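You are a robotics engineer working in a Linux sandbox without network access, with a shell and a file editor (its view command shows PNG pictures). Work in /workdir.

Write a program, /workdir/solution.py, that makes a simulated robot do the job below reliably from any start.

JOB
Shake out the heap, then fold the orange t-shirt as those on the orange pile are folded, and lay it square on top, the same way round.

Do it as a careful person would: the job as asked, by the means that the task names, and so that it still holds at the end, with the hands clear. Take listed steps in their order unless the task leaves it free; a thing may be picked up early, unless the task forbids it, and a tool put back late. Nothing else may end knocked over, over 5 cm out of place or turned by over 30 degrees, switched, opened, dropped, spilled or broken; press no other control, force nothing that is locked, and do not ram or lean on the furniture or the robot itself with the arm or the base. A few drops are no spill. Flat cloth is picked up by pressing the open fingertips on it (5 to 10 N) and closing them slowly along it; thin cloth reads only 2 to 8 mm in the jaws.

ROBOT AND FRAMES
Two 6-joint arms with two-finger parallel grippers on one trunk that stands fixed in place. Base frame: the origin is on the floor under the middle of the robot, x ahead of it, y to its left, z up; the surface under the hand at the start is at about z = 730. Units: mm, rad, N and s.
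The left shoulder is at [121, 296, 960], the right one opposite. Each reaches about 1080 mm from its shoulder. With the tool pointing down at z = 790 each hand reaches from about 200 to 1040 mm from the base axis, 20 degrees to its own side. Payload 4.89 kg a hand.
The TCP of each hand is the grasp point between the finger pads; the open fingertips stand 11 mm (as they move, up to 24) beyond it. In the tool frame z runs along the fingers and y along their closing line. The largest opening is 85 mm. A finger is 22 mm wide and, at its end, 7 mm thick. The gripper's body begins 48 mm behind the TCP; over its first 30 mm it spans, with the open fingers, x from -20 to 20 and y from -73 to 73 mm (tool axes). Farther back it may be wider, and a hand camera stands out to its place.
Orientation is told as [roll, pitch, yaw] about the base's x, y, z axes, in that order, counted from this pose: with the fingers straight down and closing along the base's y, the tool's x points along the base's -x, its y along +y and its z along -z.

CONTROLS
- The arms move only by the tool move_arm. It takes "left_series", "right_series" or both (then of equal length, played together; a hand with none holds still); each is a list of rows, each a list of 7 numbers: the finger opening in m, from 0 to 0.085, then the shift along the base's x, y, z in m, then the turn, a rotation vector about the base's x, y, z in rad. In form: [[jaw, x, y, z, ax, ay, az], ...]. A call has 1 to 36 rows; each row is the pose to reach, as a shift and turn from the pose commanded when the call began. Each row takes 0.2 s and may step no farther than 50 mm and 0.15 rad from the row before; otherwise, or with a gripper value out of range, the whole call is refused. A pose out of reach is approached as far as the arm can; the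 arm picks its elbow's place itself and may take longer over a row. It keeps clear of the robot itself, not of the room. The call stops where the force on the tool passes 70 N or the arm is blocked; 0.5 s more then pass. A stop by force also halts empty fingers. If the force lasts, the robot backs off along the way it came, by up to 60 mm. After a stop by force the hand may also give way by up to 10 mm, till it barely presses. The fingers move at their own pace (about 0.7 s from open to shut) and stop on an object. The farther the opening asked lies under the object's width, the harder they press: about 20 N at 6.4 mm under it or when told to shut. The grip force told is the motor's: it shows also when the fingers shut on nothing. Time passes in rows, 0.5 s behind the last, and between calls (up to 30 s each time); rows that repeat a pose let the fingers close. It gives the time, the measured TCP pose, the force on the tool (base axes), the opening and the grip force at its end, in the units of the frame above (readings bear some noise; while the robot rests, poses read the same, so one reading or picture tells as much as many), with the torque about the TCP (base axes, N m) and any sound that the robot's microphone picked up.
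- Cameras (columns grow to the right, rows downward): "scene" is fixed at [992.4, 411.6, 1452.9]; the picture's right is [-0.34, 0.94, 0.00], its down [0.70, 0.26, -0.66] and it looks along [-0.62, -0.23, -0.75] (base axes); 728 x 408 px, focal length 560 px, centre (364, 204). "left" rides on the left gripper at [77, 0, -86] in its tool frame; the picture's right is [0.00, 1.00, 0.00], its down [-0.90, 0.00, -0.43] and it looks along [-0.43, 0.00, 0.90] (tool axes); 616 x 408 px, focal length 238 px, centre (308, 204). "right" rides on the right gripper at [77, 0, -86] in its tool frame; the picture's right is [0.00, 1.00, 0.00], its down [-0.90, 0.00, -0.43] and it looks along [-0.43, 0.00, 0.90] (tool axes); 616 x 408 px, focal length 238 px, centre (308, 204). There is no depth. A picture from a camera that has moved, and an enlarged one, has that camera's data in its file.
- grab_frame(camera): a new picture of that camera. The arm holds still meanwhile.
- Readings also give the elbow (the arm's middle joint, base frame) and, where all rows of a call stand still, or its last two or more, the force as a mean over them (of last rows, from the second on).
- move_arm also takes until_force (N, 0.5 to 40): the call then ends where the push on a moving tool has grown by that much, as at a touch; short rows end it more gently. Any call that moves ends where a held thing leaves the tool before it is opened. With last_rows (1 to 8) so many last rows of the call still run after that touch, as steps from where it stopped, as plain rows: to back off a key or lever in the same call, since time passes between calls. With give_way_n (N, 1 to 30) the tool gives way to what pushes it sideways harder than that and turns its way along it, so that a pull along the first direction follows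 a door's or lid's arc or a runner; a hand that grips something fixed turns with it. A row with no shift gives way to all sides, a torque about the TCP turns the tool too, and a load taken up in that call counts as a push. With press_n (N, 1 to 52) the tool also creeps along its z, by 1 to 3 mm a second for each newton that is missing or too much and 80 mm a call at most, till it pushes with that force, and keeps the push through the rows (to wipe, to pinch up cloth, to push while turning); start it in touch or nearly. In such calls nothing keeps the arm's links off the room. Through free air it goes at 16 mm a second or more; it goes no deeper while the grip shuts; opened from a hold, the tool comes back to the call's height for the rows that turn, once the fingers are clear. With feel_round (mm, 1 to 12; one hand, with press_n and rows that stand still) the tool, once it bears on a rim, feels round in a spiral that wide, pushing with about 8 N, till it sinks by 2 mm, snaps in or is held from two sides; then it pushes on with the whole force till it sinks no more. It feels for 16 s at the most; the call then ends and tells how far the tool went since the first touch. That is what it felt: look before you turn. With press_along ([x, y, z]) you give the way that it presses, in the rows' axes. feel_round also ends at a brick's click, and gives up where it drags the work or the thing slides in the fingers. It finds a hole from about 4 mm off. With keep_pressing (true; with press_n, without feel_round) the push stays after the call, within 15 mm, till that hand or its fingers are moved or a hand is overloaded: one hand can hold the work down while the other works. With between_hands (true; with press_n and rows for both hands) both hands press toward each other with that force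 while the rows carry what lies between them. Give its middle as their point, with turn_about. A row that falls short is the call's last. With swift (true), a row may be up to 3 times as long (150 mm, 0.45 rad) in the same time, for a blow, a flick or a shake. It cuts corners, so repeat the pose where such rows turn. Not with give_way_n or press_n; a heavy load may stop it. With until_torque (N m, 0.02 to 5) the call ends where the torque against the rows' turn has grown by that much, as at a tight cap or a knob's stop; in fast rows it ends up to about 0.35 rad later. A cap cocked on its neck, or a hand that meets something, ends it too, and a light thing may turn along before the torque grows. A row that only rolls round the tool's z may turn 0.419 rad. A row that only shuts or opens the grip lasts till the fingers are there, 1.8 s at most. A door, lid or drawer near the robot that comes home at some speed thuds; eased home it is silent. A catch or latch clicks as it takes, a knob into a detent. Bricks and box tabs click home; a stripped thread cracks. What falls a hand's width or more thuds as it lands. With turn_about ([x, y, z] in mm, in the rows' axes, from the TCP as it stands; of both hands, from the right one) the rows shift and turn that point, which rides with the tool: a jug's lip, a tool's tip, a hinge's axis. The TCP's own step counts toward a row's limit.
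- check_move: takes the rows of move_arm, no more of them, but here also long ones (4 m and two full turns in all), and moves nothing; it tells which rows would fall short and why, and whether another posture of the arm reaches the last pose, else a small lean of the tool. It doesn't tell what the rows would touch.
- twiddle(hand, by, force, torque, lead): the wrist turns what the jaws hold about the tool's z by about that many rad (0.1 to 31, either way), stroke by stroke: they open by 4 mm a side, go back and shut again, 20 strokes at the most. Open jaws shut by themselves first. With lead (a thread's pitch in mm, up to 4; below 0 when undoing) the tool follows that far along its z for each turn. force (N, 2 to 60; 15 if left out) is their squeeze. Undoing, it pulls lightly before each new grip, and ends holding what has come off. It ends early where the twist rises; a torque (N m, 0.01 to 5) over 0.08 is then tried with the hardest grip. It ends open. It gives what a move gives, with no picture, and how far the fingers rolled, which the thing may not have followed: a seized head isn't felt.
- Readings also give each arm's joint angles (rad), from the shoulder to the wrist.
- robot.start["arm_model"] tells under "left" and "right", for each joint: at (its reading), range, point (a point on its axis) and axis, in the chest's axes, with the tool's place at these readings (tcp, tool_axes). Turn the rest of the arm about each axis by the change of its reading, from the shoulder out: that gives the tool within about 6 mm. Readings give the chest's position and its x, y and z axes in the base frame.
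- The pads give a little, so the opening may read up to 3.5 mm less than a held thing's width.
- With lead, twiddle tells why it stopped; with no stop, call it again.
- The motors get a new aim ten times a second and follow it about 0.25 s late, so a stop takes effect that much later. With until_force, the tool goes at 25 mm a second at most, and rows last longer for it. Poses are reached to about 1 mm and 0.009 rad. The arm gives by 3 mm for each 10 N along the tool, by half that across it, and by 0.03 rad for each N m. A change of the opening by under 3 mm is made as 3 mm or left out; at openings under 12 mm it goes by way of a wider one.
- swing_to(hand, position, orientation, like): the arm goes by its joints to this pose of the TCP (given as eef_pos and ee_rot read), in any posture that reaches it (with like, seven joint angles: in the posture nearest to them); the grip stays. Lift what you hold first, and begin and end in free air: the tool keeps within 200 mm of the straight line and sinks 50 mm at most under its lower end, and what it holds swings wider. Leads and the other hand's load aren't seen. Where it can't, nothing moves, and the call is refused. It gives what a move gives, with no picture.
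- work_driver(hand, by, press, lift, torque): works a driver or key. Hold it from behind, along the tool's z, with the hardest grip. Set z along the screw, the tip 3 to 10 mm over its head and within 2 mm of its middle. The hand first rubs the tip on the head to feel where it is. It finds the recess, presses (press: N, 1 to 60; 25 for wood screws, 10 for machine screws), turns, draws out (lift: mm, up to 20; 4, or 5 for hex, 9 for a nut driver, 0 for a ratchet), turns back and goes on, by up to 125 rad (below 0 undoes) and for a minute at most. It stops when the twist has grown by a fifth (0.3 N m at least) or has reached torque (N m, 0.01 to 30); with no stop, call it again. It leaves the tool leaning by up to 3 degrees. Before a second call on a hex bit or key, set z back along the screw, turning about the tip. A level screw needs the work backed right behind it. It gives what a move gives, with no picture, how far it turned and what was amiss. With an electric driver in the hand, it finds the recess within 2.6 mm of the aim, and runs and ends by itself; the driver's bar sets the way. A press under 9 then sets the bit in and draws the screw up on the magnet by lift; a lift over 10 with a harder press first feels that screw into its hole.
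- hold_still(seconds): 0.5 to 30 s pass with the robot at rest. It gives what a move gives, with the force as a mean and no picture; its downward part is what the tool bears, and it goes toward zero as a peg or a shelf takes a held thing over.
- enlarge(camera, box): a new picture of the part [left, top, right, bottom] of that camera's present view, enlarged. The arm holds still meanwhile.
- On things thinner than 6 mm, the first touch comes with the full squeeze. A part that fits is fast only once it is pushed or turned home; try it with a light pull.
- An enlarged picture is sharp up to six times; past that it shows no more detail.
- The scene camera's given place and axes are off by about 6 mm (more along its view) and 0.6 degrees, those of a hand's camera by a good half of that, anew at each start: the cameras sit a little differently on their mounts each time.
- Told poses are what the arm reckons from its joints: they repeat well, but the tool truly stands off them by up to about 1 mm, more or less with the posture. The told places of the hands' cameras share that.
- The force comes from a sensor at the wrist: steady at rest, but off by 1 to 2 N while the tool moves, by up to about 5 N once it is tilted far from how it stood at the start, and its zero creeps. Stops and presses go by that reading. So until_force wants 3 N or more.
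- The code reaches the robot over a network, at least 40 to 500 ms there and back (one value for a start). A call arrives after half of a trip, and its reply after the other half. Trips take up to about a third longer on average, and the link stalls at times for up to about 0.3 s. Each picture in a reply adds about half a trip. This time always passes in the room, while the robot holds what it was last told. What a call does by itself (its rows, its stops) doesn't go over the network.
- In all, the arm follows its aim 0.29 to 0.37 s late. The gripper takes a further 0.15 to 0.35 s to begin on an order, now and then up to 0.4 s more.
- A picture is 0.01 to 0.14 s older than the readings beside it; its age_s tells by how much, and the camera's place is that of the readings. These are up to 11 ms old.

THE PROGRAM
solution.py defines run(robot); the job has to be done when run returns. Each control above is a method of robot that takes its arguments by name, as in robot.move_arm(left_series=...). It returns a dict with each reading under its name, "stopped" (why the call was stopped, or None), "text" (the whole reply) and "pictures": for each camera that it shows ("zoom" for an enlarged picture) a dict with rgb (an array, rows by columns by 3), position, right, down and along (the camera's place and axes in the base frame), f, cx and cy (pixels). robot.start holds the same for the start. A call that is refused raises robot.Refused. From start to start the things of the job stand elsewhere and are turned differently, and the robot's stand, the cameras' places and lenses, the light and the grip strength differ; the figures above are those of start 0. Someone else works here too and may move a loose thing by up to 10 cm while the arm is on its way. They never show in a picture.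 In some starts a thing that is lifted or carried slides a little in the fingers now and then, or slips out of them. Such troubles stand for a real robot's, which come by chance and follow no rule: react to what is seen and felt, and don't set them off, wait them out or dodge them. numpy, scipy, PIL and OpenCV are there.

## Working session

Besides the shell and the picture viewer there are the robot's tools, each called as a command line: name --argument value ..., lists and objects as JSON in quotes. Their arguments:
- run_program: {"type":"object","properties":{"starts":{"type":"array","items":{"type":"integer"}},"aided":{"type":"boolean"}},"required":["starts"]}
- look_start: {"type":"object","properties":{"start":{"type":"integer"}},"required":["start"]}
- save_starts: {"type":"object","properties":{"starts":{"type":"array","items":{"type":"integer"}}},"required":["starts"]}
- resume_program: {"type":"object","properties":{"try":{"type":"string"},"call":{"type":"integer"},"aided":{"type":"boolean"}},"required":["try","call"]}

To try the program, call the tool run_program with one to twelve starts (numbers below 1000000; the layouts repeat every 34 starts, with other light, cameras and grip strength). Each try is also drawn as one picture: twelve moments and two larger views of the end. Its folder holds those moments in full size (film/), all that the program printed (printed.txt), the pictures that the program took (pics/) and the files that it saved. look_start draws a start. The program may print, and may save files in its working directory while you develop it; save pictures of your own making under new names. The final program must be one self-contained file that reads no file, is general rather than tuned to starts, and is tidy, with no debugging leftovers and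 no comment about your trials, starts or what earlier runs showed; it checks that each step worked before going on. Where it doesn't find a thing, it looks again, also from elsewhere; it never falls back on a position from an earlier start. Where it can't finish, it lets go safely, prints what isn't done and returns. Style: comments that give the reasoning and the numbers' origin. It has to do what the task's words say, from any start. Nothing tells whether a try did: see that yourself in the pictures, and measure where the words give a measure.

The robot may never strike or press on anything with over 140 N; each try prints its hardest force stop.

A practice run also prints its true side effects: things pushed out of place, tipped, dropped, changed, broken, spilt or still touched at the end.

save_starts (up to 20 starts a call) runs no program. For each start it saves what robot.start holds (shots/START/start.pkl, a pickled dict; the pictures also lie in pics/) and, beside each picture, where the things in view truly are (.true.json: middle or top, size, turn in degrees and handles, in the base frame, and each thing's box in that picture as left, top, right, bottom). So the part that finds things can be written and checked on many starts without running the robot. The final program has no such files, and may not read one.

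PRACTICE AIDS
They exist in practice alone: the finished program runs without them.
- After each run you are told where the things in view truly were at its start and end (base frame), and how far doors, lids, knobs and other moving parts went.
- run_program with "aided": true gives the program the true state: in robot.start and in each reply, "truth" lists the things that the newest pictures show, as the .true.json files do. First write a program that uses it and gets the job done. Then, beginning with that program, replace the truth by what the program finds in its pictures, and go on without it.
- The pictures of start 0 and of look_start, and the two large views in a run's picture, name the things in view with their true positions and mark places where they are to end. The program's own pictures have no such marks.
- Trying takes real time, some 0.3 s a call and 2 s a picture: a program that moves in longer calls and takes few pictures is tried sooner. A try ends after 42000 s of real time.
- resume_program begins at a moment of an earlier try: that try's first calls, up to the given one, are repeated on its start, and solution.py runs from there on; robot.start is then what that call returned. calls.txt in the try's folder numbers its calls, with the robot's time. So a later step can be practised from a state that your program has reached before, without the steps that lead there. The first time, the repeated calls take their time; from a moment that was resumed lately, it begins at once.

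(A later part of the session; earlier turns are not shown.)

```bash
        but not open fingers near the table, which have to stay level.
        """
        hands = [hand for hand in HANDS if any(hand in step for step in steps)]
        swift = max(step.get("pace", pace) for step in steps) > 45
        turn = 0.4 if swift else 0.145  # rad a row; move_arm allows 0.45 and 0.15
        last = before = {hand: self.pose[hand] for hand in hands}
        rows, leans = [], {}
        for step in steps:
            aim = {hand: Pose(*(old if new is None else new for new, old in zip(step.get(hand, Pose()), last[hand])))
                   for hand in hands}
            for row in between(last, aim, rows_needed(last, aim, step.get("pace", pace), 0.85 * turn)):
                if any(distance(row[hand].tip, before[hand].tip) > 0.1 for hand in hands):
                    leans = eased({**self.pose, **row}, {
                        hand: 0.8 * leans.get(hand, np.zeros(2)) for hand, pose in row.items()
                        if pose.jaw < 1 or pose.tip[2] > TABLE_Z + 45})
                row = {hand: pose._replace(rot=leant(pose.rot, leans.get(hand, (0, 0)))) for hand, pose in row.items()}
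                rows += between(before, row, rows_needed(before, row, 140, turn))
                before = row
            last = aim
        self.play(rows, **(dict(options, swift=True) if swift else options))

    def way_to(self, aims):
        """Steps that take empty hands up and over to aims, turning by the side where the wrist has no stop."""
        half = {}
        for hand, aim in aims.items():
            now = self.pose[hand]
            start, end = Arm(hand, now.tip, now.rot), Arm(hand, aim.tip, aim.rot)
            tip = (now.tip + aim.tip) / 2
            half[hand] = Pose(above(tip, max(tip[2] - TABLE_Z, 150)),  # the bottles stand up to 115 high
                              tool((start.heading + start.roll + end.heading + end.roll) / 2))
        rise = {hand: Pose(above(pose.tip, 120)) for hand, pose in self.pose.items() if pose.tip[2] < TABLE_Z + 100}
        return [dict(step, pace=125) for step in (rise, half, aims) if step]

    def pinch(self, spots, grips, jaw=40.0, thickness=4.0):
        """Presses the open fingers on the cloth at spots (hand -> xy) and shuts them; tries up to three times."""
        def over(hands, height, jaw):
            # Shutting lengthens the fingers, so the open ones touch 13 mm lower, along the tool's own axis.
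            return {hand: Pose(above(spots[hand], thickness + 11 * abs(math.sin(grips[hand][1])))
                               + height * tool(*grips[hand]).apply(UP), tool(*grips[hand]), jaw) for hand in hands}

        self.move(*self.way_to(over(spots, 115, jaw)), over(spots, 30, jaw), over(spots, 6, jaw), pace=100)
        empty = list(spots)
        for attempt in range(3):
            if attempt:
                jaw += 10
                self.move(over(empty, 14, 0), over(empty, 14, jaw), over(empty, 6, jaw))
            self.play([{hand: self.pose[hand]._replace(jaw=opening) for hand in empty}
                       for opening in [jaw] * 4 + [0.0]], press_n=7)
            empty = [hand for hand in empty if not self.holds(hand)]
            if not empty:
                return
        raise Setback("the fingers shut on nothing")

    def carry(self, *steps, **options):
        """Moves as move does, and makes sure that no hand has lost its cloth on the way."""
        holding = [hand for hand in HANDS if self.holds(hand)]
        self.move(*steps, **options)
        if not all(self.holds(hand) for hand in holding):
            raise Setback("the shirt slipped out of the fingers")

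    def let_go(self, onward=np.zeros(2)):
        """Opens the shut hands and draws them on and up, so that they comb the pinched edge flat."""
        shut = {hand: pose for hand, pose in self.pose.items() if pose.jaw < 1}
        if shut:
            self.move({hand: Pose(jaw=30) for hand in shut},
                      {hand: Pose(pose.tip + [*(30 * onward), 4]) for hand, pose in shut.items()},
                      {hand: Pose(pose.tip + [*(50 * onward), 55]) for hand, pose in shut.items()}, pace=30)


class Span:
    """Both hands on a level line, holding cloth; it is moved and turned about its middle as one."""

    def __init__(self, hands, grips):
        left, right = (hands.pose[hand].tip[:2] for hand in HANDS)
        self.middle, self.gap, self.angle = (left + right) / 2, distance(left, right), heading(left - right)
        self.yaws = {hand: grips[hand][0] for hand in HANDS}

    def at(self, middle, height, angle=math.pi / 2, lean=(0, 0)):
        """angle is the heading from the right hand to the left one."""
        turn = wrap(angle - self.angle)
        return {hand: Pose(above(middle + side * self.gap / 2 * direction(angle), height),
                           leant(tool(self.yaws[hand] + turn), lean)) for hand, side in zip(HANDS, (1, -1))}

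    def hoist(self, middle, height, clear, angle=math.pi / 2):
        """Steps from where it was pinched to that place; it starts to turn at the height clear."""
        turn = wrap(angle - self.angle)
        return [self.at(self.middle, 40, self.angle), self.at(self.middle, clear, self.angle)] + [
            self.at(self.middle + share * (middle - self.middle), clear + min(1, 1.5 * share) * (height - clear),
                    self.angle + share * turn) for share in (0.25, 0.5, 0.75, 1)]


def shakes(pose_at, height, drop, count):
    """Steps that jerk a hanging cloth down and up; pose_at gives the hands' poses for a height."""
    return [{}] + [dict(pose_at(height - dip), pace=140) for dip in (drop, 0)] * count + [{}]


E
cat > c_sight.py <<'E'
# ---------------------------------------------------------------- seeing

# Pictures are redrawn as seen from straight above, on a grid that covers all that the arms reach.
CELL = 2.0
GRID = np.stack(np.meshgrid(np.arange(150, 1100, CELL), np.arange(-360, 900, CELL), indexing="ij"), -1)
CAMERA_DOWN = tool(math.pi / 2, -0.44)  # a hand's camera is tilted by 0.44 rad toward the fingers
WIDE_BOX, CLOSE_BOX = [100, 0, 516, 276], [188, 70, 428, 229]  # above the fingers, which begin at row 235


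def top_view(picture, height, image):
    """image (in the picture's pixels) on GRID, true for what lies at that height; 0 outside the picture."""
    rays = np.dstack([GRID, np.full(GRID.shape[:2], TABLE_Z + height)]) - picture["position"]
    scale = picture["f"] / np.maximum(rays @ picture["along"], 1.0)
    column = picture["cx"] - 0.5 + scale * (rays @ picture["right"])
    row = picture["cy"] - 0.5 + scale * (rays @ picture["down"])
    return cv2.remap(image, column.astype(np.float32), row.astype(np.float32), cv2.INTER_LINEAR)


def colours(picture, height):
    return np.moveaxis(top_view(picture, height, cv2.GaussianBlur(picture["rgb"], (0, 0), 0.8)).astype(float), -1, 0)


def is_orange(r, g, b):
    """By ratios, which hold in sun and shade: the cloth has about r : g : b = 10 : 5 : 2.5."""
    return (r > 28) & (r - b > 0.42 * r) & (g - b > 0.10 * (r - b)) & (r - g > 0.2 * (r - b))


def patches(mask):
    """The mask's connected patches, the largest first, without threads and with their holes filled."""
    labels, count = ndimage.label(ndimage.binary_opening(mask, np.ones((4, 4))))
    sizes = np.bincount(labels.ravel())[1:]
    return [ndimage.binary_fill_holes(labels == k + 1) for k in np.argsort(-sizes)[:4] if sizes[k] * CELL ** 2 > 1500]


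def table_edge(picture, axis, start):
    """Going down that axis of GRID from start, the first straight border that is not the mat's or a shirt's."""
    r, g, b = rgb = colours(picture, 0)
    ignored = ndimage.binary_dilation((g > 1.2 * r) | (r > 2.4 * b) & (r > 120) | (rgb.sum(0) == 0), iterations=4)
    level = np.log(rgb + 10)
    step = np.abs(np.roll(level, 2, axis + 1) - np.roll(level, -2, axis + 1)).max(0)
    along = GRID[..., 1 - axis]
    band = (abs(along - start[1 - axis]) < 260) & ~ignored
    share = ((step > 0.16) & band).sum(1 - axis) / np.maximum(band.sum(1 - axis), 60)
    places = GRID[..., axis].max(1 - axis)
    found = places[(share > 0.6) & (places < start[axis])]
    return found.max() - 3 if len(found) else None


class Outline:
    """A patch of orange cloth: its points, its rim and the points of white print on it."""

    def __init__(self, mask, rgb):
        inner = ndimage.binary_erosion(mask, iterations=4)
        self.points = GRID[mask]
        self.rim = GRID[mask & ~ndimage.binary_erosion(mask)]
        self.print = GRID[inner & (rgb.min(0) > 0.68 * rgb.max(0))]
        self.area = len(self.points) * CELL ** 2
        self.face_up = len(self.print) * CELL ** 2 > 1200  # the whole print has 6000 mm2

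    def extreme(self, toward):
        return self.rim[np.argmax(self.rim @ toward)]

    def outward(self, tip):
        return unit(tip - self.points[distance(self.points, tip) < 45].mean(0))

    def is_corner(self, tip):
        """A straight edge fills half of a circle round it, a square corner a quarter."""
        return (distance(self.points, tip) < 40).sum() * CELL ** 2 < 0.40 * math.pi * 40 ** 2

    def ends(self):
        hull = cv2.convexHull(self.rim.astype(np.float32))[:, 0].astype(float)
        spans = distance(hull[:, None], hull)
        return hull[list(np.unravel_index(spans.argmax(), spans.shape))]

    def box(self, toward):
        """The least rectangle round it: middle, the axis nearest to toward, length and width, share filled."""
        middle, _, degrees = cv2.minAreaRect(self.rim.astype(np.float32))
        axis = max((direction(math.radians(degrees + 90 * k)) for k in range(4)), key=lambda a: a @ toward)
        length, width = np.ptp(self.rim @ axis) + CELL, np.ptp(self.rim @ across(axis)) + CELL
        return np.array(middle, float), axis, length, width, self.area / (length * width)

    def edge_at(self, point, toward):
        """Where the line through point along toward leaves the cloth."""
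        offsets = self.points - point
        on_line = abs(offsets @ across(toward)) < 5
        if not on_line.any():
            raise Setback("the shirt is not where its outline leads one to expect")
        return point + toward * (offsets[on_line] @ toward).max()

    def hem(self):
        """The hem's two corners and the direction to the collar, if the hem lies open; else None.

        No other part of the shirt ends in a rectangle as wide as the body and 150 mm deep.
        """
        points, best, most = self.points[::3], None, 0.86
        for angle in np.arange(0, 2 * math.pi, 0.05):
            up = direction(angle)
            depth, side = points @ up - (self.rim @ up).min(), points @ across(up)
            width = np.ptp(side[depth < 150])
            filled = 3 * CELL ** 2 * (depth < 150).sum() / (150 * max(width, 1))
            if abs(width - SHIRT_WIDTH) < 48 and filled > most:
                best, most = up, filled
        if best is None:
            return None
        end = self.rim[self.rim @ best < (self.rim @ best).min() + 150]
        return [end[np.argmax(end @ (side * across(best) - best))] for side in (1, -1)], best

    def collar(self, hem_middle, up):
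        """Fits the line of collar and shoulders: the middle of the collar's points, its axis, the mean misfit."""
        sides = np.arange(-120, 121, 4)
        fits = []
        for turn in np.arange(-0.24, 0.25, 0.04):
            axis = direction(heading(up) + turn)
            origin = hem_middle + SHIRT_LENGTH * up
            bins = np.clip(np.round((self.rim - origin) @ across(axis) / 4).astype(int) + 50, 0, 100)
            skyline = np.full(101, -200.0)
            np.maximum.at(skyline, bins, (self.rim - origin) @ axis)
            for shift in range(-64, 65, 4):
                misses = skyline[(sides + shift) // 4 + 50] + shoulder_drop(sides)
                level = np.median(misses)
                fits.append((np.abs(misses - level).mean(), origin + shift * across(axis) + level * axis, axis))
        misfit, middle, axis = min(fits, key=lambda fit: fit[0])
        return middle, axis, misfit


def shoulder_drop(side):
    """How far the shirt's top edge lies under the collar's points, which stand 48 mm from the middle."""
    return np.where(np.abs(side) < 48, 10 * (1 - (side / 48) ** 2), 0.5 * (np.abs(side) - 48))


class Pile(namedtuple("Pile", "middle axis length width height print_middle")):
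    """The pile's outline; its axis points to the collar."""

    def hides(self, picture, height, margin):
        """The cells of a top view for that height which the pile covers, grown by margin."""
        corners = self.middle + np.array([
            i * (self.length / 2 + margin) * self.axis + j * (self.width / 2 + margin) * across(self.axis)
            for i in (1, -1) for j in (1, -1)])
        eye, rise = picture["position"][:2], picture["position"][2] - TABLE_Z
        seen = np.vstack([eye + (corners - eye) * (rise - height) / (rise - level) for level in (0, self.height)])
        cells = np.round((seen - GRID[0, 0]) / CELL)[:, ::-1].astype(np.int32)
        return cv2.fillConvexPoly(np.zeros(GRID.shape[:2], np.uint8), cv2.convexHull(cells), 1) > 0

    def left_edge(self):
        return self.middle[1] + (self.length * abs(self.axis[1]) + self.width * abs(self.axis[0])) / 2


E
cat > d_job.py <<'E'
# ---------------------------------------------------------------- the job

PARKED = Pose(np.array([350.0, -320.0, 980.0]), tool(0.5), 40)  # the right hand, out of the way and the view


class Job:
    def __init__(self, robot):
        self.robot = robot
        self.hands = Hands(robot)
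        self.near = self.right = None  # the table's edges
        self.pile = None
        self.wall = None  # the y at which other things begin, left of the pile
        self.shots = 0  # DEV

    # ------------------------------------------------------------ looking

    def picture(self, xy, height, box):
        """An enlarged picture, straight down from the left hand's camera at that place."""
        tip = above(xy, height) - CAMERA_DOWN.apply([-77, 0, 86 + TIP])
        self.hands.move(*self.hands.way_to({"left": Pose(tip, CAMERA_DOWN, 85), "right": PARKED}))
        reply = self.robot.enlarge(camera="left", box=box)  # DEV
        self.hands.calls += 1  # DEV
        self.shots += 1  # DEV
        pickle.dump(dict(reply["pictures"]["zoom"], truth=reply.get("truth")), open("p%02d.pkl" % self.shots, "wb"))  # DEV
        log("picture", self.shots, [(x["own_corners"], x["neck"], x["lies_open"], x["top_z"]) for x in (reply.get("truth") or []) if x["name"] == "orange t-shirt"])  # DEV
        return reply["pictures"]["zoom"]  # DEV
        return self.robot.enlarge(camera="left", box=box)["pictures"]["zoom"]

    def outlines(self, picture, height, without=None):
        """The patches of cloth over the table; the floor beyond its edges is nearly as orange."""
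        rgb = colours(picture, height)
        eye, rise = picture["position"][:2], picture["position"][2] - TABLE_Z
        ground = eye + (GRID - eye) * rise / (rise - height)
        mask = is_orange(*rgb) & (ground[..., 0] > self.near + 2) & (ground[..., 1] > self.right + 2)
        if without is not None:
            mask &= ~without
        return [Outline(patch, rgb) for patch in patches(mask)]

    def survey(self):
        for y in (280, 80, 480):
            picture = self.picture((600, y), 680, WIDE_BOX)
            self.near = self.near or table_edge(picture, 0, (600, y - 100))
            self.right = table_edge(picture, 1, (600, y)) or GRID[0, 0, 1]
            found = self.near and self.find_pile(picture, 40)
            if found and self.measure_pile(found):
                break
        else:
            raise Setback("the pile of folded shirts was not found")
        self.feel_pile()
        log("survey", self.near, self.right, self.pile, self.pile.left_edge())  # DEV

    def find_pile(self, picture, height):
        """Folded shirts make a well filled rectangle with the print nearer to the fold than to the collar."""
        for outline in self.outlines(picture, height):
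            if outline.face_up:
                print_middle = outline.print.mean(0)
                middle, axis, length, width, filled = outline.box(unit(outline.points.mean(0) - print_middle))
                log("pile?", middle, axis, length, width, filled, print_middle)  # DEV
                if filled > 0.86 and 200 < length < 290 and 160 < width < 250:
                    return Pile(middle, axis, length, width, height, print_middle)
        return None

    def pile_picture(self, pile):
        # The box looks 60 px (a quarter of the distance) to the right of the camera's axis.
        return self.picture(pile.middle + 110 * LEFT, pile.height + 520, CLOSE_BOX)

    def measure_pile(self, guess):
        pile = self.find_pile(self.pile_picture(guess), guess.height)
        self.pile = pile or self.pile
        return pile is not None

    def feel_pile(self):
        """The pile's height, by a touch: there is no depth in the pictures."""
        start = Pose(above(self.pile.middle, 125), tool(math.pi / 2), 0)
        self.hands.move(*self.hands.way_to({"left": start}))
        self.hands.move({"left": Pose(above(self.pile.middle, 10))}, pace=12, until_force=3.5)
        height = self.hands.pose["left"].tip[2] - TABLE_Z
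        self.hands.move({"left": start._replace(jaw=40)})
        self.pile = self.pile._replace(height=height)

    def look(self, height=5.0):
        """The shirt's outline in the lane left of the pile, true for an edge at that height."""
        for shift in (0, 0, -200, 220):
            picture = self.picture((self.near + 330, self.pile.left_edge() + 385 + shift), 640, WIDE_BOX)
            if self.pile_has_moved(picture) and self.measure_pile(self.pile):
                self.wall = None
                continue
            self.wall = self.wall or self.find_wall(picture)
            found = self.outlines(picture, height, self.pile.hides(picture, height, 6))
            if found and found[0].area > 6000:
                log("look: area", found[0].area, "print", len(found[0].print) * 4, "wall", self.wall)  # DEV
                return found[0]
        raise Setback("the shirt was not found on the table")

    def pile_has_moved(self, picture):
        r, g, b = rgb = colours(picture, self.pile.height)
        expected = self.pile._replace(height=0).hides(picture, 0, -14) & (rgb.sum(0) > 0)
        cloth = is_orange(r, g, b) | ndimage.binary_dilation(is_orange(r, g, b), iterations=12) & (r > 200)
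        return (expected & ~cloth).sum() * CELL ** 2 > 2000

    def find_wall(self, picture):
        """Where the lane ends on the left: at what is much darker than the table, or blue."""
        r, g, b = rgb = colours(picture, 0)
        edge = self.pile.left_edge()
        searched = (abs(GRID[..., 0] - picture["position"][0]) < 250) & (GRID[..., 1] > edge + 400) & (rgb.sum(0) > 0)
        grey = np.median(rgb.max(0)[searched])
        thing = searched & ((rgb.max(0) < 0.3 * grey) & ~is_orange(r, g, b) | (b > 1.5 * r) & (b > 1.2 * g))
        return GRID[ndimage.binary_opening(thing, iterations=4)][:, 1].min(initial=edge + 520)

    # ------------------------------------------------------------ shaking out

    def shake_out(self):
        """Goes on till the shirt lies flat with the print up; gives its outline, hem corners and collar."""
        pairs = None  # two-handed lays since the shirt last hung from one hand
        hem_lays = 0
        last = None
        for _ in range(16):
            shirt = self.look()
            hem = shirt.hem()
            try:
                if hem and hem_lays < 3:
                    corners, up = hem
                    collar, axis, misfit = shirt.collar(np.mean(corners, 0), up)
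                    length = distance(collar, np.mean(corners, 0))
                    log("hem", corners[0], corners[1], "collar", collar, "misfit", misfit, "length", length, shirt.face_up)  # DEV
                    if shirt.face_up and misfit < 5 and length > SHIRT_LENGTH - 42 and distance(*corners) > SHIRT_WIDTH - 36:
                        if self.crease_grips(shirt, corners, collar, axis):
                            return shirt, corners, collar, axis
                    if self.lay_by_hem(shirt, corners, up):
                        last, pairs, hem_lays = "hem", None, hem_lays + 1
                        continue
                tips = self.two_corners(shirt, last, pairs)
                if tips is not None and self.lay_by_corners(shirt, tips):
                    last, pairs = "two", pairs + 1
                    continue
                self.lay_by_one(shirt, last)
                last, pairs, hem_lays = "one", 0, 0
            except Setback as setback:
                print("While shaking out:", setback)
                log("SETBACK", setback)  # DEV
                last, pairs = ("one", 0) if self.put_down() else (None, None)
        raise Setback("the shirt could not be laid flat")

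    @staticmethod
    def two_corners(shirt, last, pairs):
        """The two corners to take next, or None."""
        if last == "one":
            # Only corners are more than 440 mm apart: both sleeves, or a sleeve and the far hem corner.
            tips = shirt.ends()
            return tips if distance(*tips) > 440 else None
        if last != "two" or pairs > 2:
            return None
        # Laid by a sleeve and a hem corner, the other sleeve lies farthest, on the side of that hem corner.
        held = [shirt.extreme(side * LEFT - 0.6 * AHEAD) for side in (1, -1)]
        offsets = shirt.rim - np.mean(held, 0)
        far = shirt.rim[np.argmax(offsets[:, 0] + 0.25 * abs(offsets[:, 1]))]
        other = max(held, key=lambda tip: distance(tip, far))
        return [far, other] if shirt.is_corner(far) and distance(far, other) > 290 else None

    def lay_by_one(self, shirt, last):
        """Lifts the shirt by a tip, shakes it and lays it out long."""
        middle = self.one_hand_way()[1] if last == "one" else shirt.points.mean(0)
        rim = shirt.rim[distance(shirt.rim, middle).argsort()[::-1]]
        while len(rim):
            outward = shirt.outward(rim[0])
            spots = {"left": rim[0] - 10 * outward}
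            grips = choose_grips(spots, {"left": heading(outward)})
            if grips:
                log("ONE", spots)  # DEV
                self.hands.pinch(spots, grips)
                return self.lay_long("left")
            rim = rim[distance(rim, rim[0]) > 60]
        raise Setback("the shirt lies out of reach")

    def one_hand_way(self):
        """A diagonal of the lane: from before the pile's left edge to where only the left hand reaches."""
        start = np.array([max(self.near + 90, 330), self.pile.left_edge() + 20])
        return start, start + (390, 380)

    def lay_long(self, hand):
        start, end = self.one_hand_way()
        if hand == "right":
            end = start + (470, 100)
        now = self.hands.pose[hand]
        other = {"right": PARKED} if hand == "left" else {"left": Pose(above(start + (150, 420), 350))}
        yaw = min((heading(end - start) + k * math.pi / 2 for k in (-1, 1)), key=lambda y: abs(Arm(hand, now.tip, now.rot).roll + Arm(hand, now.tip, now.rot).heading - y))

        def at(height):
            return {hand: Pose(above(start, height), tool(yaw))}

        # 620 mm lifts the longest diagonal (510) clear of the table, and of the pile.
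        half = self.hands.way_to(at(620))[-2][hand]
        self.hands.carry({hand: Pose(now.tip + 60 * UP), "pace": 35},
                         {hand: half._replace(tip=above(half.tip, 420))}, {**at(620), **other},
                         *shakes(at, 620, 130, 2), {}, at(525), {hand: Pose(above(end, 14)), "pace": 70}, pace=90)
        self.hands.let_go()

    def take_two(self, spots, closings, jaw=40.0):
        """Pinches both spots, the left hand the one more to the left; gives their Span, or None if out of reach."""
        order = sorted(range(2), key=lambda k: 0.3 * spots[k][0] - spots[k][1])
        for order in (order, order[::-1]):
            places = {hand: spots[k] for hand, k in zip(HANDS, order)}
            turn = wrap(math.pi / 2 - heading(places["left"] - places["right"]))
            grips = abs(turn) < 2.0 and choose_grips(places, {hand: closings[k] for hand, k in zip(HANDS, order)}, turn)
            if grips:
                self.hands.pinch(places, grips, jaw)
                return Span(self.hands, grips)
        return None

    def draw_down(self, span, end, way, hang, drag, shake_steps=()):
        """Lays what hangs from the span, moving along way (+-AHEAD); the part that lies is dragged smooth."""
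        start = end - way * (hang + drag)
        lean = -0.45 * way  # the fingers trail, so that the pinched edge falls forward
        self.hands.carry(*shake_steps, span.at(start, hang + 40), {}, {}, pace=85)
        self.hands.carry(span.at(start + 10 * way, hang), span.at(end - (0.6 * drag + 25) * way, 45, lean=lean),
                         dict(span.at(end, 13, lean=lean), pace=30), pace=55)
        self.hands.let_go(way)

    def lay_by_corners(self, shirt, tips):
        """Hangs the shirt between two tips, drawn taut, shakes it and lays it down toward the robot."""
        outwards = [shirt.outward(tip) for tip in tips]
        log("TWO", tips[0], tips[1])  # DEV
        span = self.take_two([tip - 10 * out for tip, out in zip(tips, outwards)], [heading(out) for out in outwards])
        if span is None:
            return False
        hang, edge = 335, self.pile.left_edge()  # from the line of the sleeve tips down to the hem
        middle = np.array([640.0, edge + 195])
        span.gap -= 15
        self.hands.carry(*span.hoist(middle, hang + 50, 150), {}, pace=90)
        left, right = (self.hands.pose[hand].tip for hand in HANDS)
        self.hands.carry({"right": Pose(right - [0, max(560 - span.gap, 10), 0])}, pace=10, until_force=3.5)
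        span.gap = distance(left, self.hands.pose["right"].tip) - 16
        middle[1] = min(middle[1], self.wall - 40 - span.gap / 2)
        log("taut", span.gap)  # DEV
        end = np.array([max(self.near + 70, 345), middle[1]])
        self.draw_down(span, end, -AHEAD, hang, 40, [span.at(middle, hang + 50)] + shakes(
            lambda height: span.at(middle, height), hang + 50, 120, 2))
        return True

    def lay_by_hem(self, shirt, corners, up):
        """Hangs the shirt from its hem and lays it flat, drawn to the side that brings the print on top."""
        along = unit(corners[1] - corners[0])
        log("HEM")  # DEV
        span = self.take_two([corners[0] + 9 * along + 8 * up, corners[1] - 9 * along + 8 * up], [heading(along)] * 2, 38)
        if span is None:
            return False
        # What was on top faces the way that up points, as turned with the span; drawn away from it, it stays on top.
        facing = direction(heading(up) + math.pi / 2 - span.angle)[0] * (1 if shirt.face_up else -1)
        edge = self.pile.left_edge()
        if facing < 0:
            way, end = AHEAD, np.array([max(self.near + 25, 320) + SHIRT_LENGTH, edge + 205])
        else:
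            way, end = -AHEAD, np.array([max(self.near + 70, 380), edge + 230])
        hang = SHIRT_LENGTH - 5
        middle = np.array([np.clip(end[0] - way[0] * hang, 430, 660), end[1]])
        span.gap = min(span.gap + 6, SHIRT_WIDTH)
        self.draw_down(span, end, way, hang, 35, span.hoist(middle, hang + 60, 200) + shakes(
            lambda height: span.at(middle, height), hang + 60, 110, 2))
        return True

    def put_down(self):
        """After a setback: lays what is still held out in the lane and frees the hands; tells if there was any."""
        holding = [hand for hand in HANDS if self.hands.holds(hand)]
        try:
            idle = [hand for hand in HANDS if hand not in holding[:1]]
            self.hands.move({hand: Pose(jaw=40) for hand in idle}, {}, {})
            if holding:
                self.hands.move({hand: Pose(self.hands.pose[hand].tip + 40 * UP) for hand in HANDS})
                self.lay_long(holding[0])
        except Setback:
            self.hands.let_go()
            return False
        return bool(holding)

    # ------------------------------------------------------------ folding

    def widths(self):
        """The folded width at the shoulders and at the hem.

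        The pile's outline is about 10 mm wider than one of its shirts, as they don't lie exactly
        on each other. The hem's half ends up underneath and spreads when it hangs, so it is folded narrower.
        """
        return self.pile.width - 12, self.pile.width - 32

    def crease_grips(self, shirt, corners, collar, axis):
        """Spots and grips at both ends of the fold line on the table's right, if they can be reached."""
        shoulder_width, hem_width = self.widths()
        inner, outer = sorted(corners, key=lambda corner: -corner[1])
        along, side = unit(outer - inner), across(axis) * -np.sign(across(axis)[1])
        up = across(along) * np.sign(across(along) @ axis)
        spots = {"left": shirt.edge_at(collar + side * shoulder_width / 2, axis) - 13 * axis,
                 "right": shirt.edge_at((inner + outer) / 2 + along * hem_width / 2, -up) + 8 * up}
        turn = wrap(math.pi / 2 - heading(spots["left"] - spots["right"]))
        grips = abs(axis[0]) > 0.8 and choose_grips(spots, {"left": heading(side), "right": heading(along)}, turn, 0.4)
        return (spots, grips) if grips else None

    def fold_first_side(self, shirt, corners, collar, axis):
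        """Lifts the shirt along that line and lays it on its face, collar to the left; gives the way it was drawn."""
        spots, grips = self.crease_grips(shirt, corners, collar, axis)
        log("CREASE", spots, grips)  # DEV
        self.hands.pinch(spots, grips, 34)
        span = Span(self.hands, grips)
        span.gap += 8  # a slack line would hang in swags, which lie down as pleats
        way = AHEAD if axis[0] < 0 else -AHEAD  # where the print faces after the turn
        edge = self.pile.left_edge()
        end = np.array([700 if way[0] > 0 else 460, edge + np.clip(self.wall - edge - 430, 20, 34) + span.gap / 2])
        hang = SLEEVE_REACH + self.widths()[0] / 2
        middle = np.array([np.clip(end[0] - way[0] * hang, 430, 660), end[1]])
        self.draw_down(span, end, way, hang - 5, 70, span.hoist(middle, hang + 70, 150) + shakes(
            lambda height: span.at(middle, height), hang + 70, 70, 1))
        return way

    def fold_second_side(self, way):
        """Folds the free side over by its sleeve and its hem corner, until nothing lies outside the fold line."""
        for attempt in range(3):
            shirt = self.look()
            ys = np.arange(shirt.rim[:, 1].min() + 50, shirt.rim[:, 1].max() - 60, 10)
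            crease = np.array([shirt.edge_at(np.array([0.0, y]), way) for y in ys])
            if len(crease) < 25 or shirt.face_up:
                raise Setback("the shirt does not lie flat on its face")
            line = np.polyfit(ys, crease[:, 0], 1)
            up = unit([line[0], 1])
            free = across(up) * way[0]
            origin = np.array([np.polyval(line, ys[0]), ys[0]])
            along, side = (shirt.rim - origin) @ up, (shirt.rim - origin) @ free
            length, along = np.ptp(along), along - along.min()
            fold = np.interp(along, (0, length), self.widths()[::-1])
            log("side: length", length, "crease", side.min(), np.std(crease[:, 0] - np.polyval(line, ys)), "out hem", (side - fold)[along < 120].max(), "out sleeve", (side - fold)[along > 200].max())  # DEV
            if side.min() < -14 or length < SHIRT_LENGTH - 45:
                raise Setback("the first fold is not straight")
            spots, ends = {}, {}
            for hand, part, lead, inset in (("right", along < 120, -1.0, 9 * up - 6 * free),
                                            ("left", along > 200, 0.0, -12 * up - 12 * free)):
                if (side - fold)[part].max() > 16:
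                    k = np.argmax(np.where(part & (side - fold > 12), side + lead * along, -np.inf))
                    spots[hand] = shirt.edge_at(shirt.rim[k] + inset, free) - 9 * free
                    ends[hand] = spots[hand] - 2 * free * max((spots[hand] - origin) @ free - fold[k] - 4, 12)
            if not spots:
                return shirt
            grips = attempt < 2 and choose_grips(spots, dict.fromkeys(spots, heading(free)))
            if not grips:
                break
            log("SIDE", spots, ends)  # DEV
            self.hands.pinch(spots, grips, 36)
            self.hands.carry(*self.arch(spots, ends, 12, 0.42), {}, pace=32)
            self.hands.let_go(0.5 * -free)
        raise Setback("the second side stays unfolded")

    @staticmethod
    def arch(starts, ends, landing, rise):
        """Steps of a fold. Under a roof of up to 45 degrees the cloth hangs plumb and doesn't pull on what lies."""
        return [{hand: Pose(above(start + share * (ends[hand] - start),
                                  4 + share * (landing - 4) + lift * rise * distance(start, ends[hand])))
                 for hand, start in starts.items()}
                for share, lift in ((0.1, 0.3), (0.4, 0.93), (0.6, 0.93), (0.9, 0.3), (1, 0))]

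    def end_spots(self, shirt, middle, up, depth):
        """Spots at both corners of the end that up points away from, depth inside it, the far one first."""
        along, side = (shirt.points - middle) @ up, (shirt.points - middle) @ across(up)
        sides = np.percentile(side[abs(along - along.min() - 30) < 18], (1, 99)) + (15, -15)
        return [shirt.edge_at(middle + offset * across(up), -up) + depth * up for offset in sides]

    def fold_in_half(self, strip):
        """Folds the hem up to the collar."""
        middle, up, length, width, filled = strip.box(LEFT)
        spots = dict(zip(HANDS, self.end_spots(strip, middle, up, 12)))
        grips = choose_grips(spots, dict.fromkeys(HANDS, heading(up)), slew=0.4)
        log("HALF", length, width, filled, spots, grips)  # DEV
        if not grips:
            raise Setback("the hem lies out of reach")
        self.hands.pinch(spots, grips, 40, 10)
        # The inner finger takes the cloth 32 mm from the hem and draws the strip back by 20 mm. The pack
        # is made 25 mm shorter than the pile's outline: it gains 15 when it is lifted by its fold.
        travel = 2 * (length - 32 - (self.pile.length - 25))
        starts = {hand: self.hands.pose[hand].tip[:2] for hand in HANDS}
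        # Where the right hand would not reach the collar, the strip is first drawn toward it, over the pile.
        pull = next(pull for pull in range(0, 300, 10)
                    if distance(starts["right"] + (travel - pull) * up, BASE["right"][:2]) < 1010)
        steps = self.arch({hand: start - pull * up for hand, start in starts.items()},
                          {hand: start + (travel - pull) * up for hand, start in starts.items()}, 24, 0.42)
        if pull:
            clear = self.pile.height + 25
            steps[:1] = [{hand: Pose(above(start - shift * up, clear)) for hand, start in starts.items()}
                         for shift in (0, pull - 10)]
        log("travel", travel, "pull", pull)  # DEV
        self.hands.carry(*steps, {}, pace=38)
        self.hands.let_go(0.5 * up)

    # ------------------------------------------------------------ stacking

    def stack(self):
        """Lifts the pack by both corners of its fold and draws it onto the pile from the collar's end."""
        self.measure_pile(self.pile)
        pack = self.look(14)
        pile = self.pile
        middle, up, length, width, filled = pack.box(LEFT)
        log("PACK", length, width, filled)  # DEV
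        if length > pile.length + 12 or width > pile.width + 20 or filled < 0.8:
            raise Setback("the pack is not square")
        depth = np.clip(pile.length - 16 - length, 9, 40)  # a grip farther up the top layer lengthens the other
        spots = self.end_spots(pack, middle, up, depth)
        turn = wrap(heading(pile.axis) - heading(-up))
        spots = dict(zip(HANDS, spots if turn > 0 else spots[::-1]))
        grips = choose_grips(spots, dict.fromkeys(HANDS, heading(up)), turn, 0.2)
        if not grips:
            raise Setback("the pack lies out of reach")
        self.hands.pinch(spots, grips, 44, 20)
        span = Span(self.hands, grips)
        span.gap += 5
        angle = heading(across(pile.axis) * np.sign(pile.axis[0]))
        hang = length + depth + 5

        def at(along, height):
            return span.at(pile.middle + along * pile.axis, pile.height + height, angle, 0.4 * pile.axis)

        # The collar first hangs behind the pile's edge and is drawn up over it, so that it can't curl under.
        beyond, end = pile.length / 2 + 30, 12 - pile.length / 2
        steps = span.hoist(pile.middle + beyond * pile.axis, pile.height + hang + 35, hang + 25, angle)
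        self.hands.carry(*steps[:-1], at(beyond, hang + 35), {}, {}, pace=40)
        self.hands.carry(at(beyond, hang - 18), at(beyond - 50, hang - 25), at(end + 70, 110), at(end + 20, 35),
                         dict(at(end, 16), pace=15), {}, pace=30)
        self.hands.let_go(-pile.axis)

    def check_stack(self):
        """Raises Setback unless the shirt keeps within the pile's outline, its print where the pile's was."""
        pile = self.pile
        found = self.outlines(self.pile_picture(pile), pile.height + 12)
        if not found or not found[0].face_up:
            raise Setback("no print shows on the pile")
        offsets = found[0].rim - pile.middle
        overhang = [(offsets @ toward).max() - size / 2 for toward, size in (
            (pile.axis, pile.length), (-pile.axis, pile.length), (across(pile.axis), pile.width), (-across(pile.axis), pile.width))]
        shift = found[0].print.mean(0) - pile.print_middle
        log("FINAL overhang far, near, left, right", np.array(overhang), "print shift", shift @ pile.axis, shift @ across(pile.axis), len(found[0].print) * 4)  # DEV
        pickle.dump(self.robot.grab_frame(camera="scene")["pictures"]["scene"], open("scene.pkl", "wb"))  # DEV


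def run(robot):
    job = Job(robot)
    try:
        job.survey()
        if SURVEY_ONLY:  # DEV
            return job.look()  # DEV
        way = job.fold_first_side(*job.shake_out())
        job.fold_in_half(job.fold_second_side(way))
        job.stack()
        job.check_stack()
    except Setback as setback:
        log("SETBACK", setback)  # DEV
        job.hands.let_go()
        print("Not done:", setback)
    except Exception:  # DEV
        log(traceback.format_exc())  # DEV


SURVEY_ONLY = True  # DEV
E
cat > /workdir/dev/build.sh <<'E'
#!/bin/bash
cd /workdir
cat src/a_head.py src/b_arms.py src/c_sight.py src/d_job.py > solution.py
if [ "$1" = final ]; then grep -v '# DEV$' solution.py | sed -e :a -e '/^\n*$/{$d;N;ba' -e '}' > /tmp/s.py; cp /tmp/s.py solution.py; fi
python3 -m py_compile solution.py && wc -l solution.py
E
chmod +x /workdir/dev/build.sh; /workdir/dev/build.sh; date
```

```text
945 solution.py
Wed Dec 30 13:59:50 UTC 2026
```

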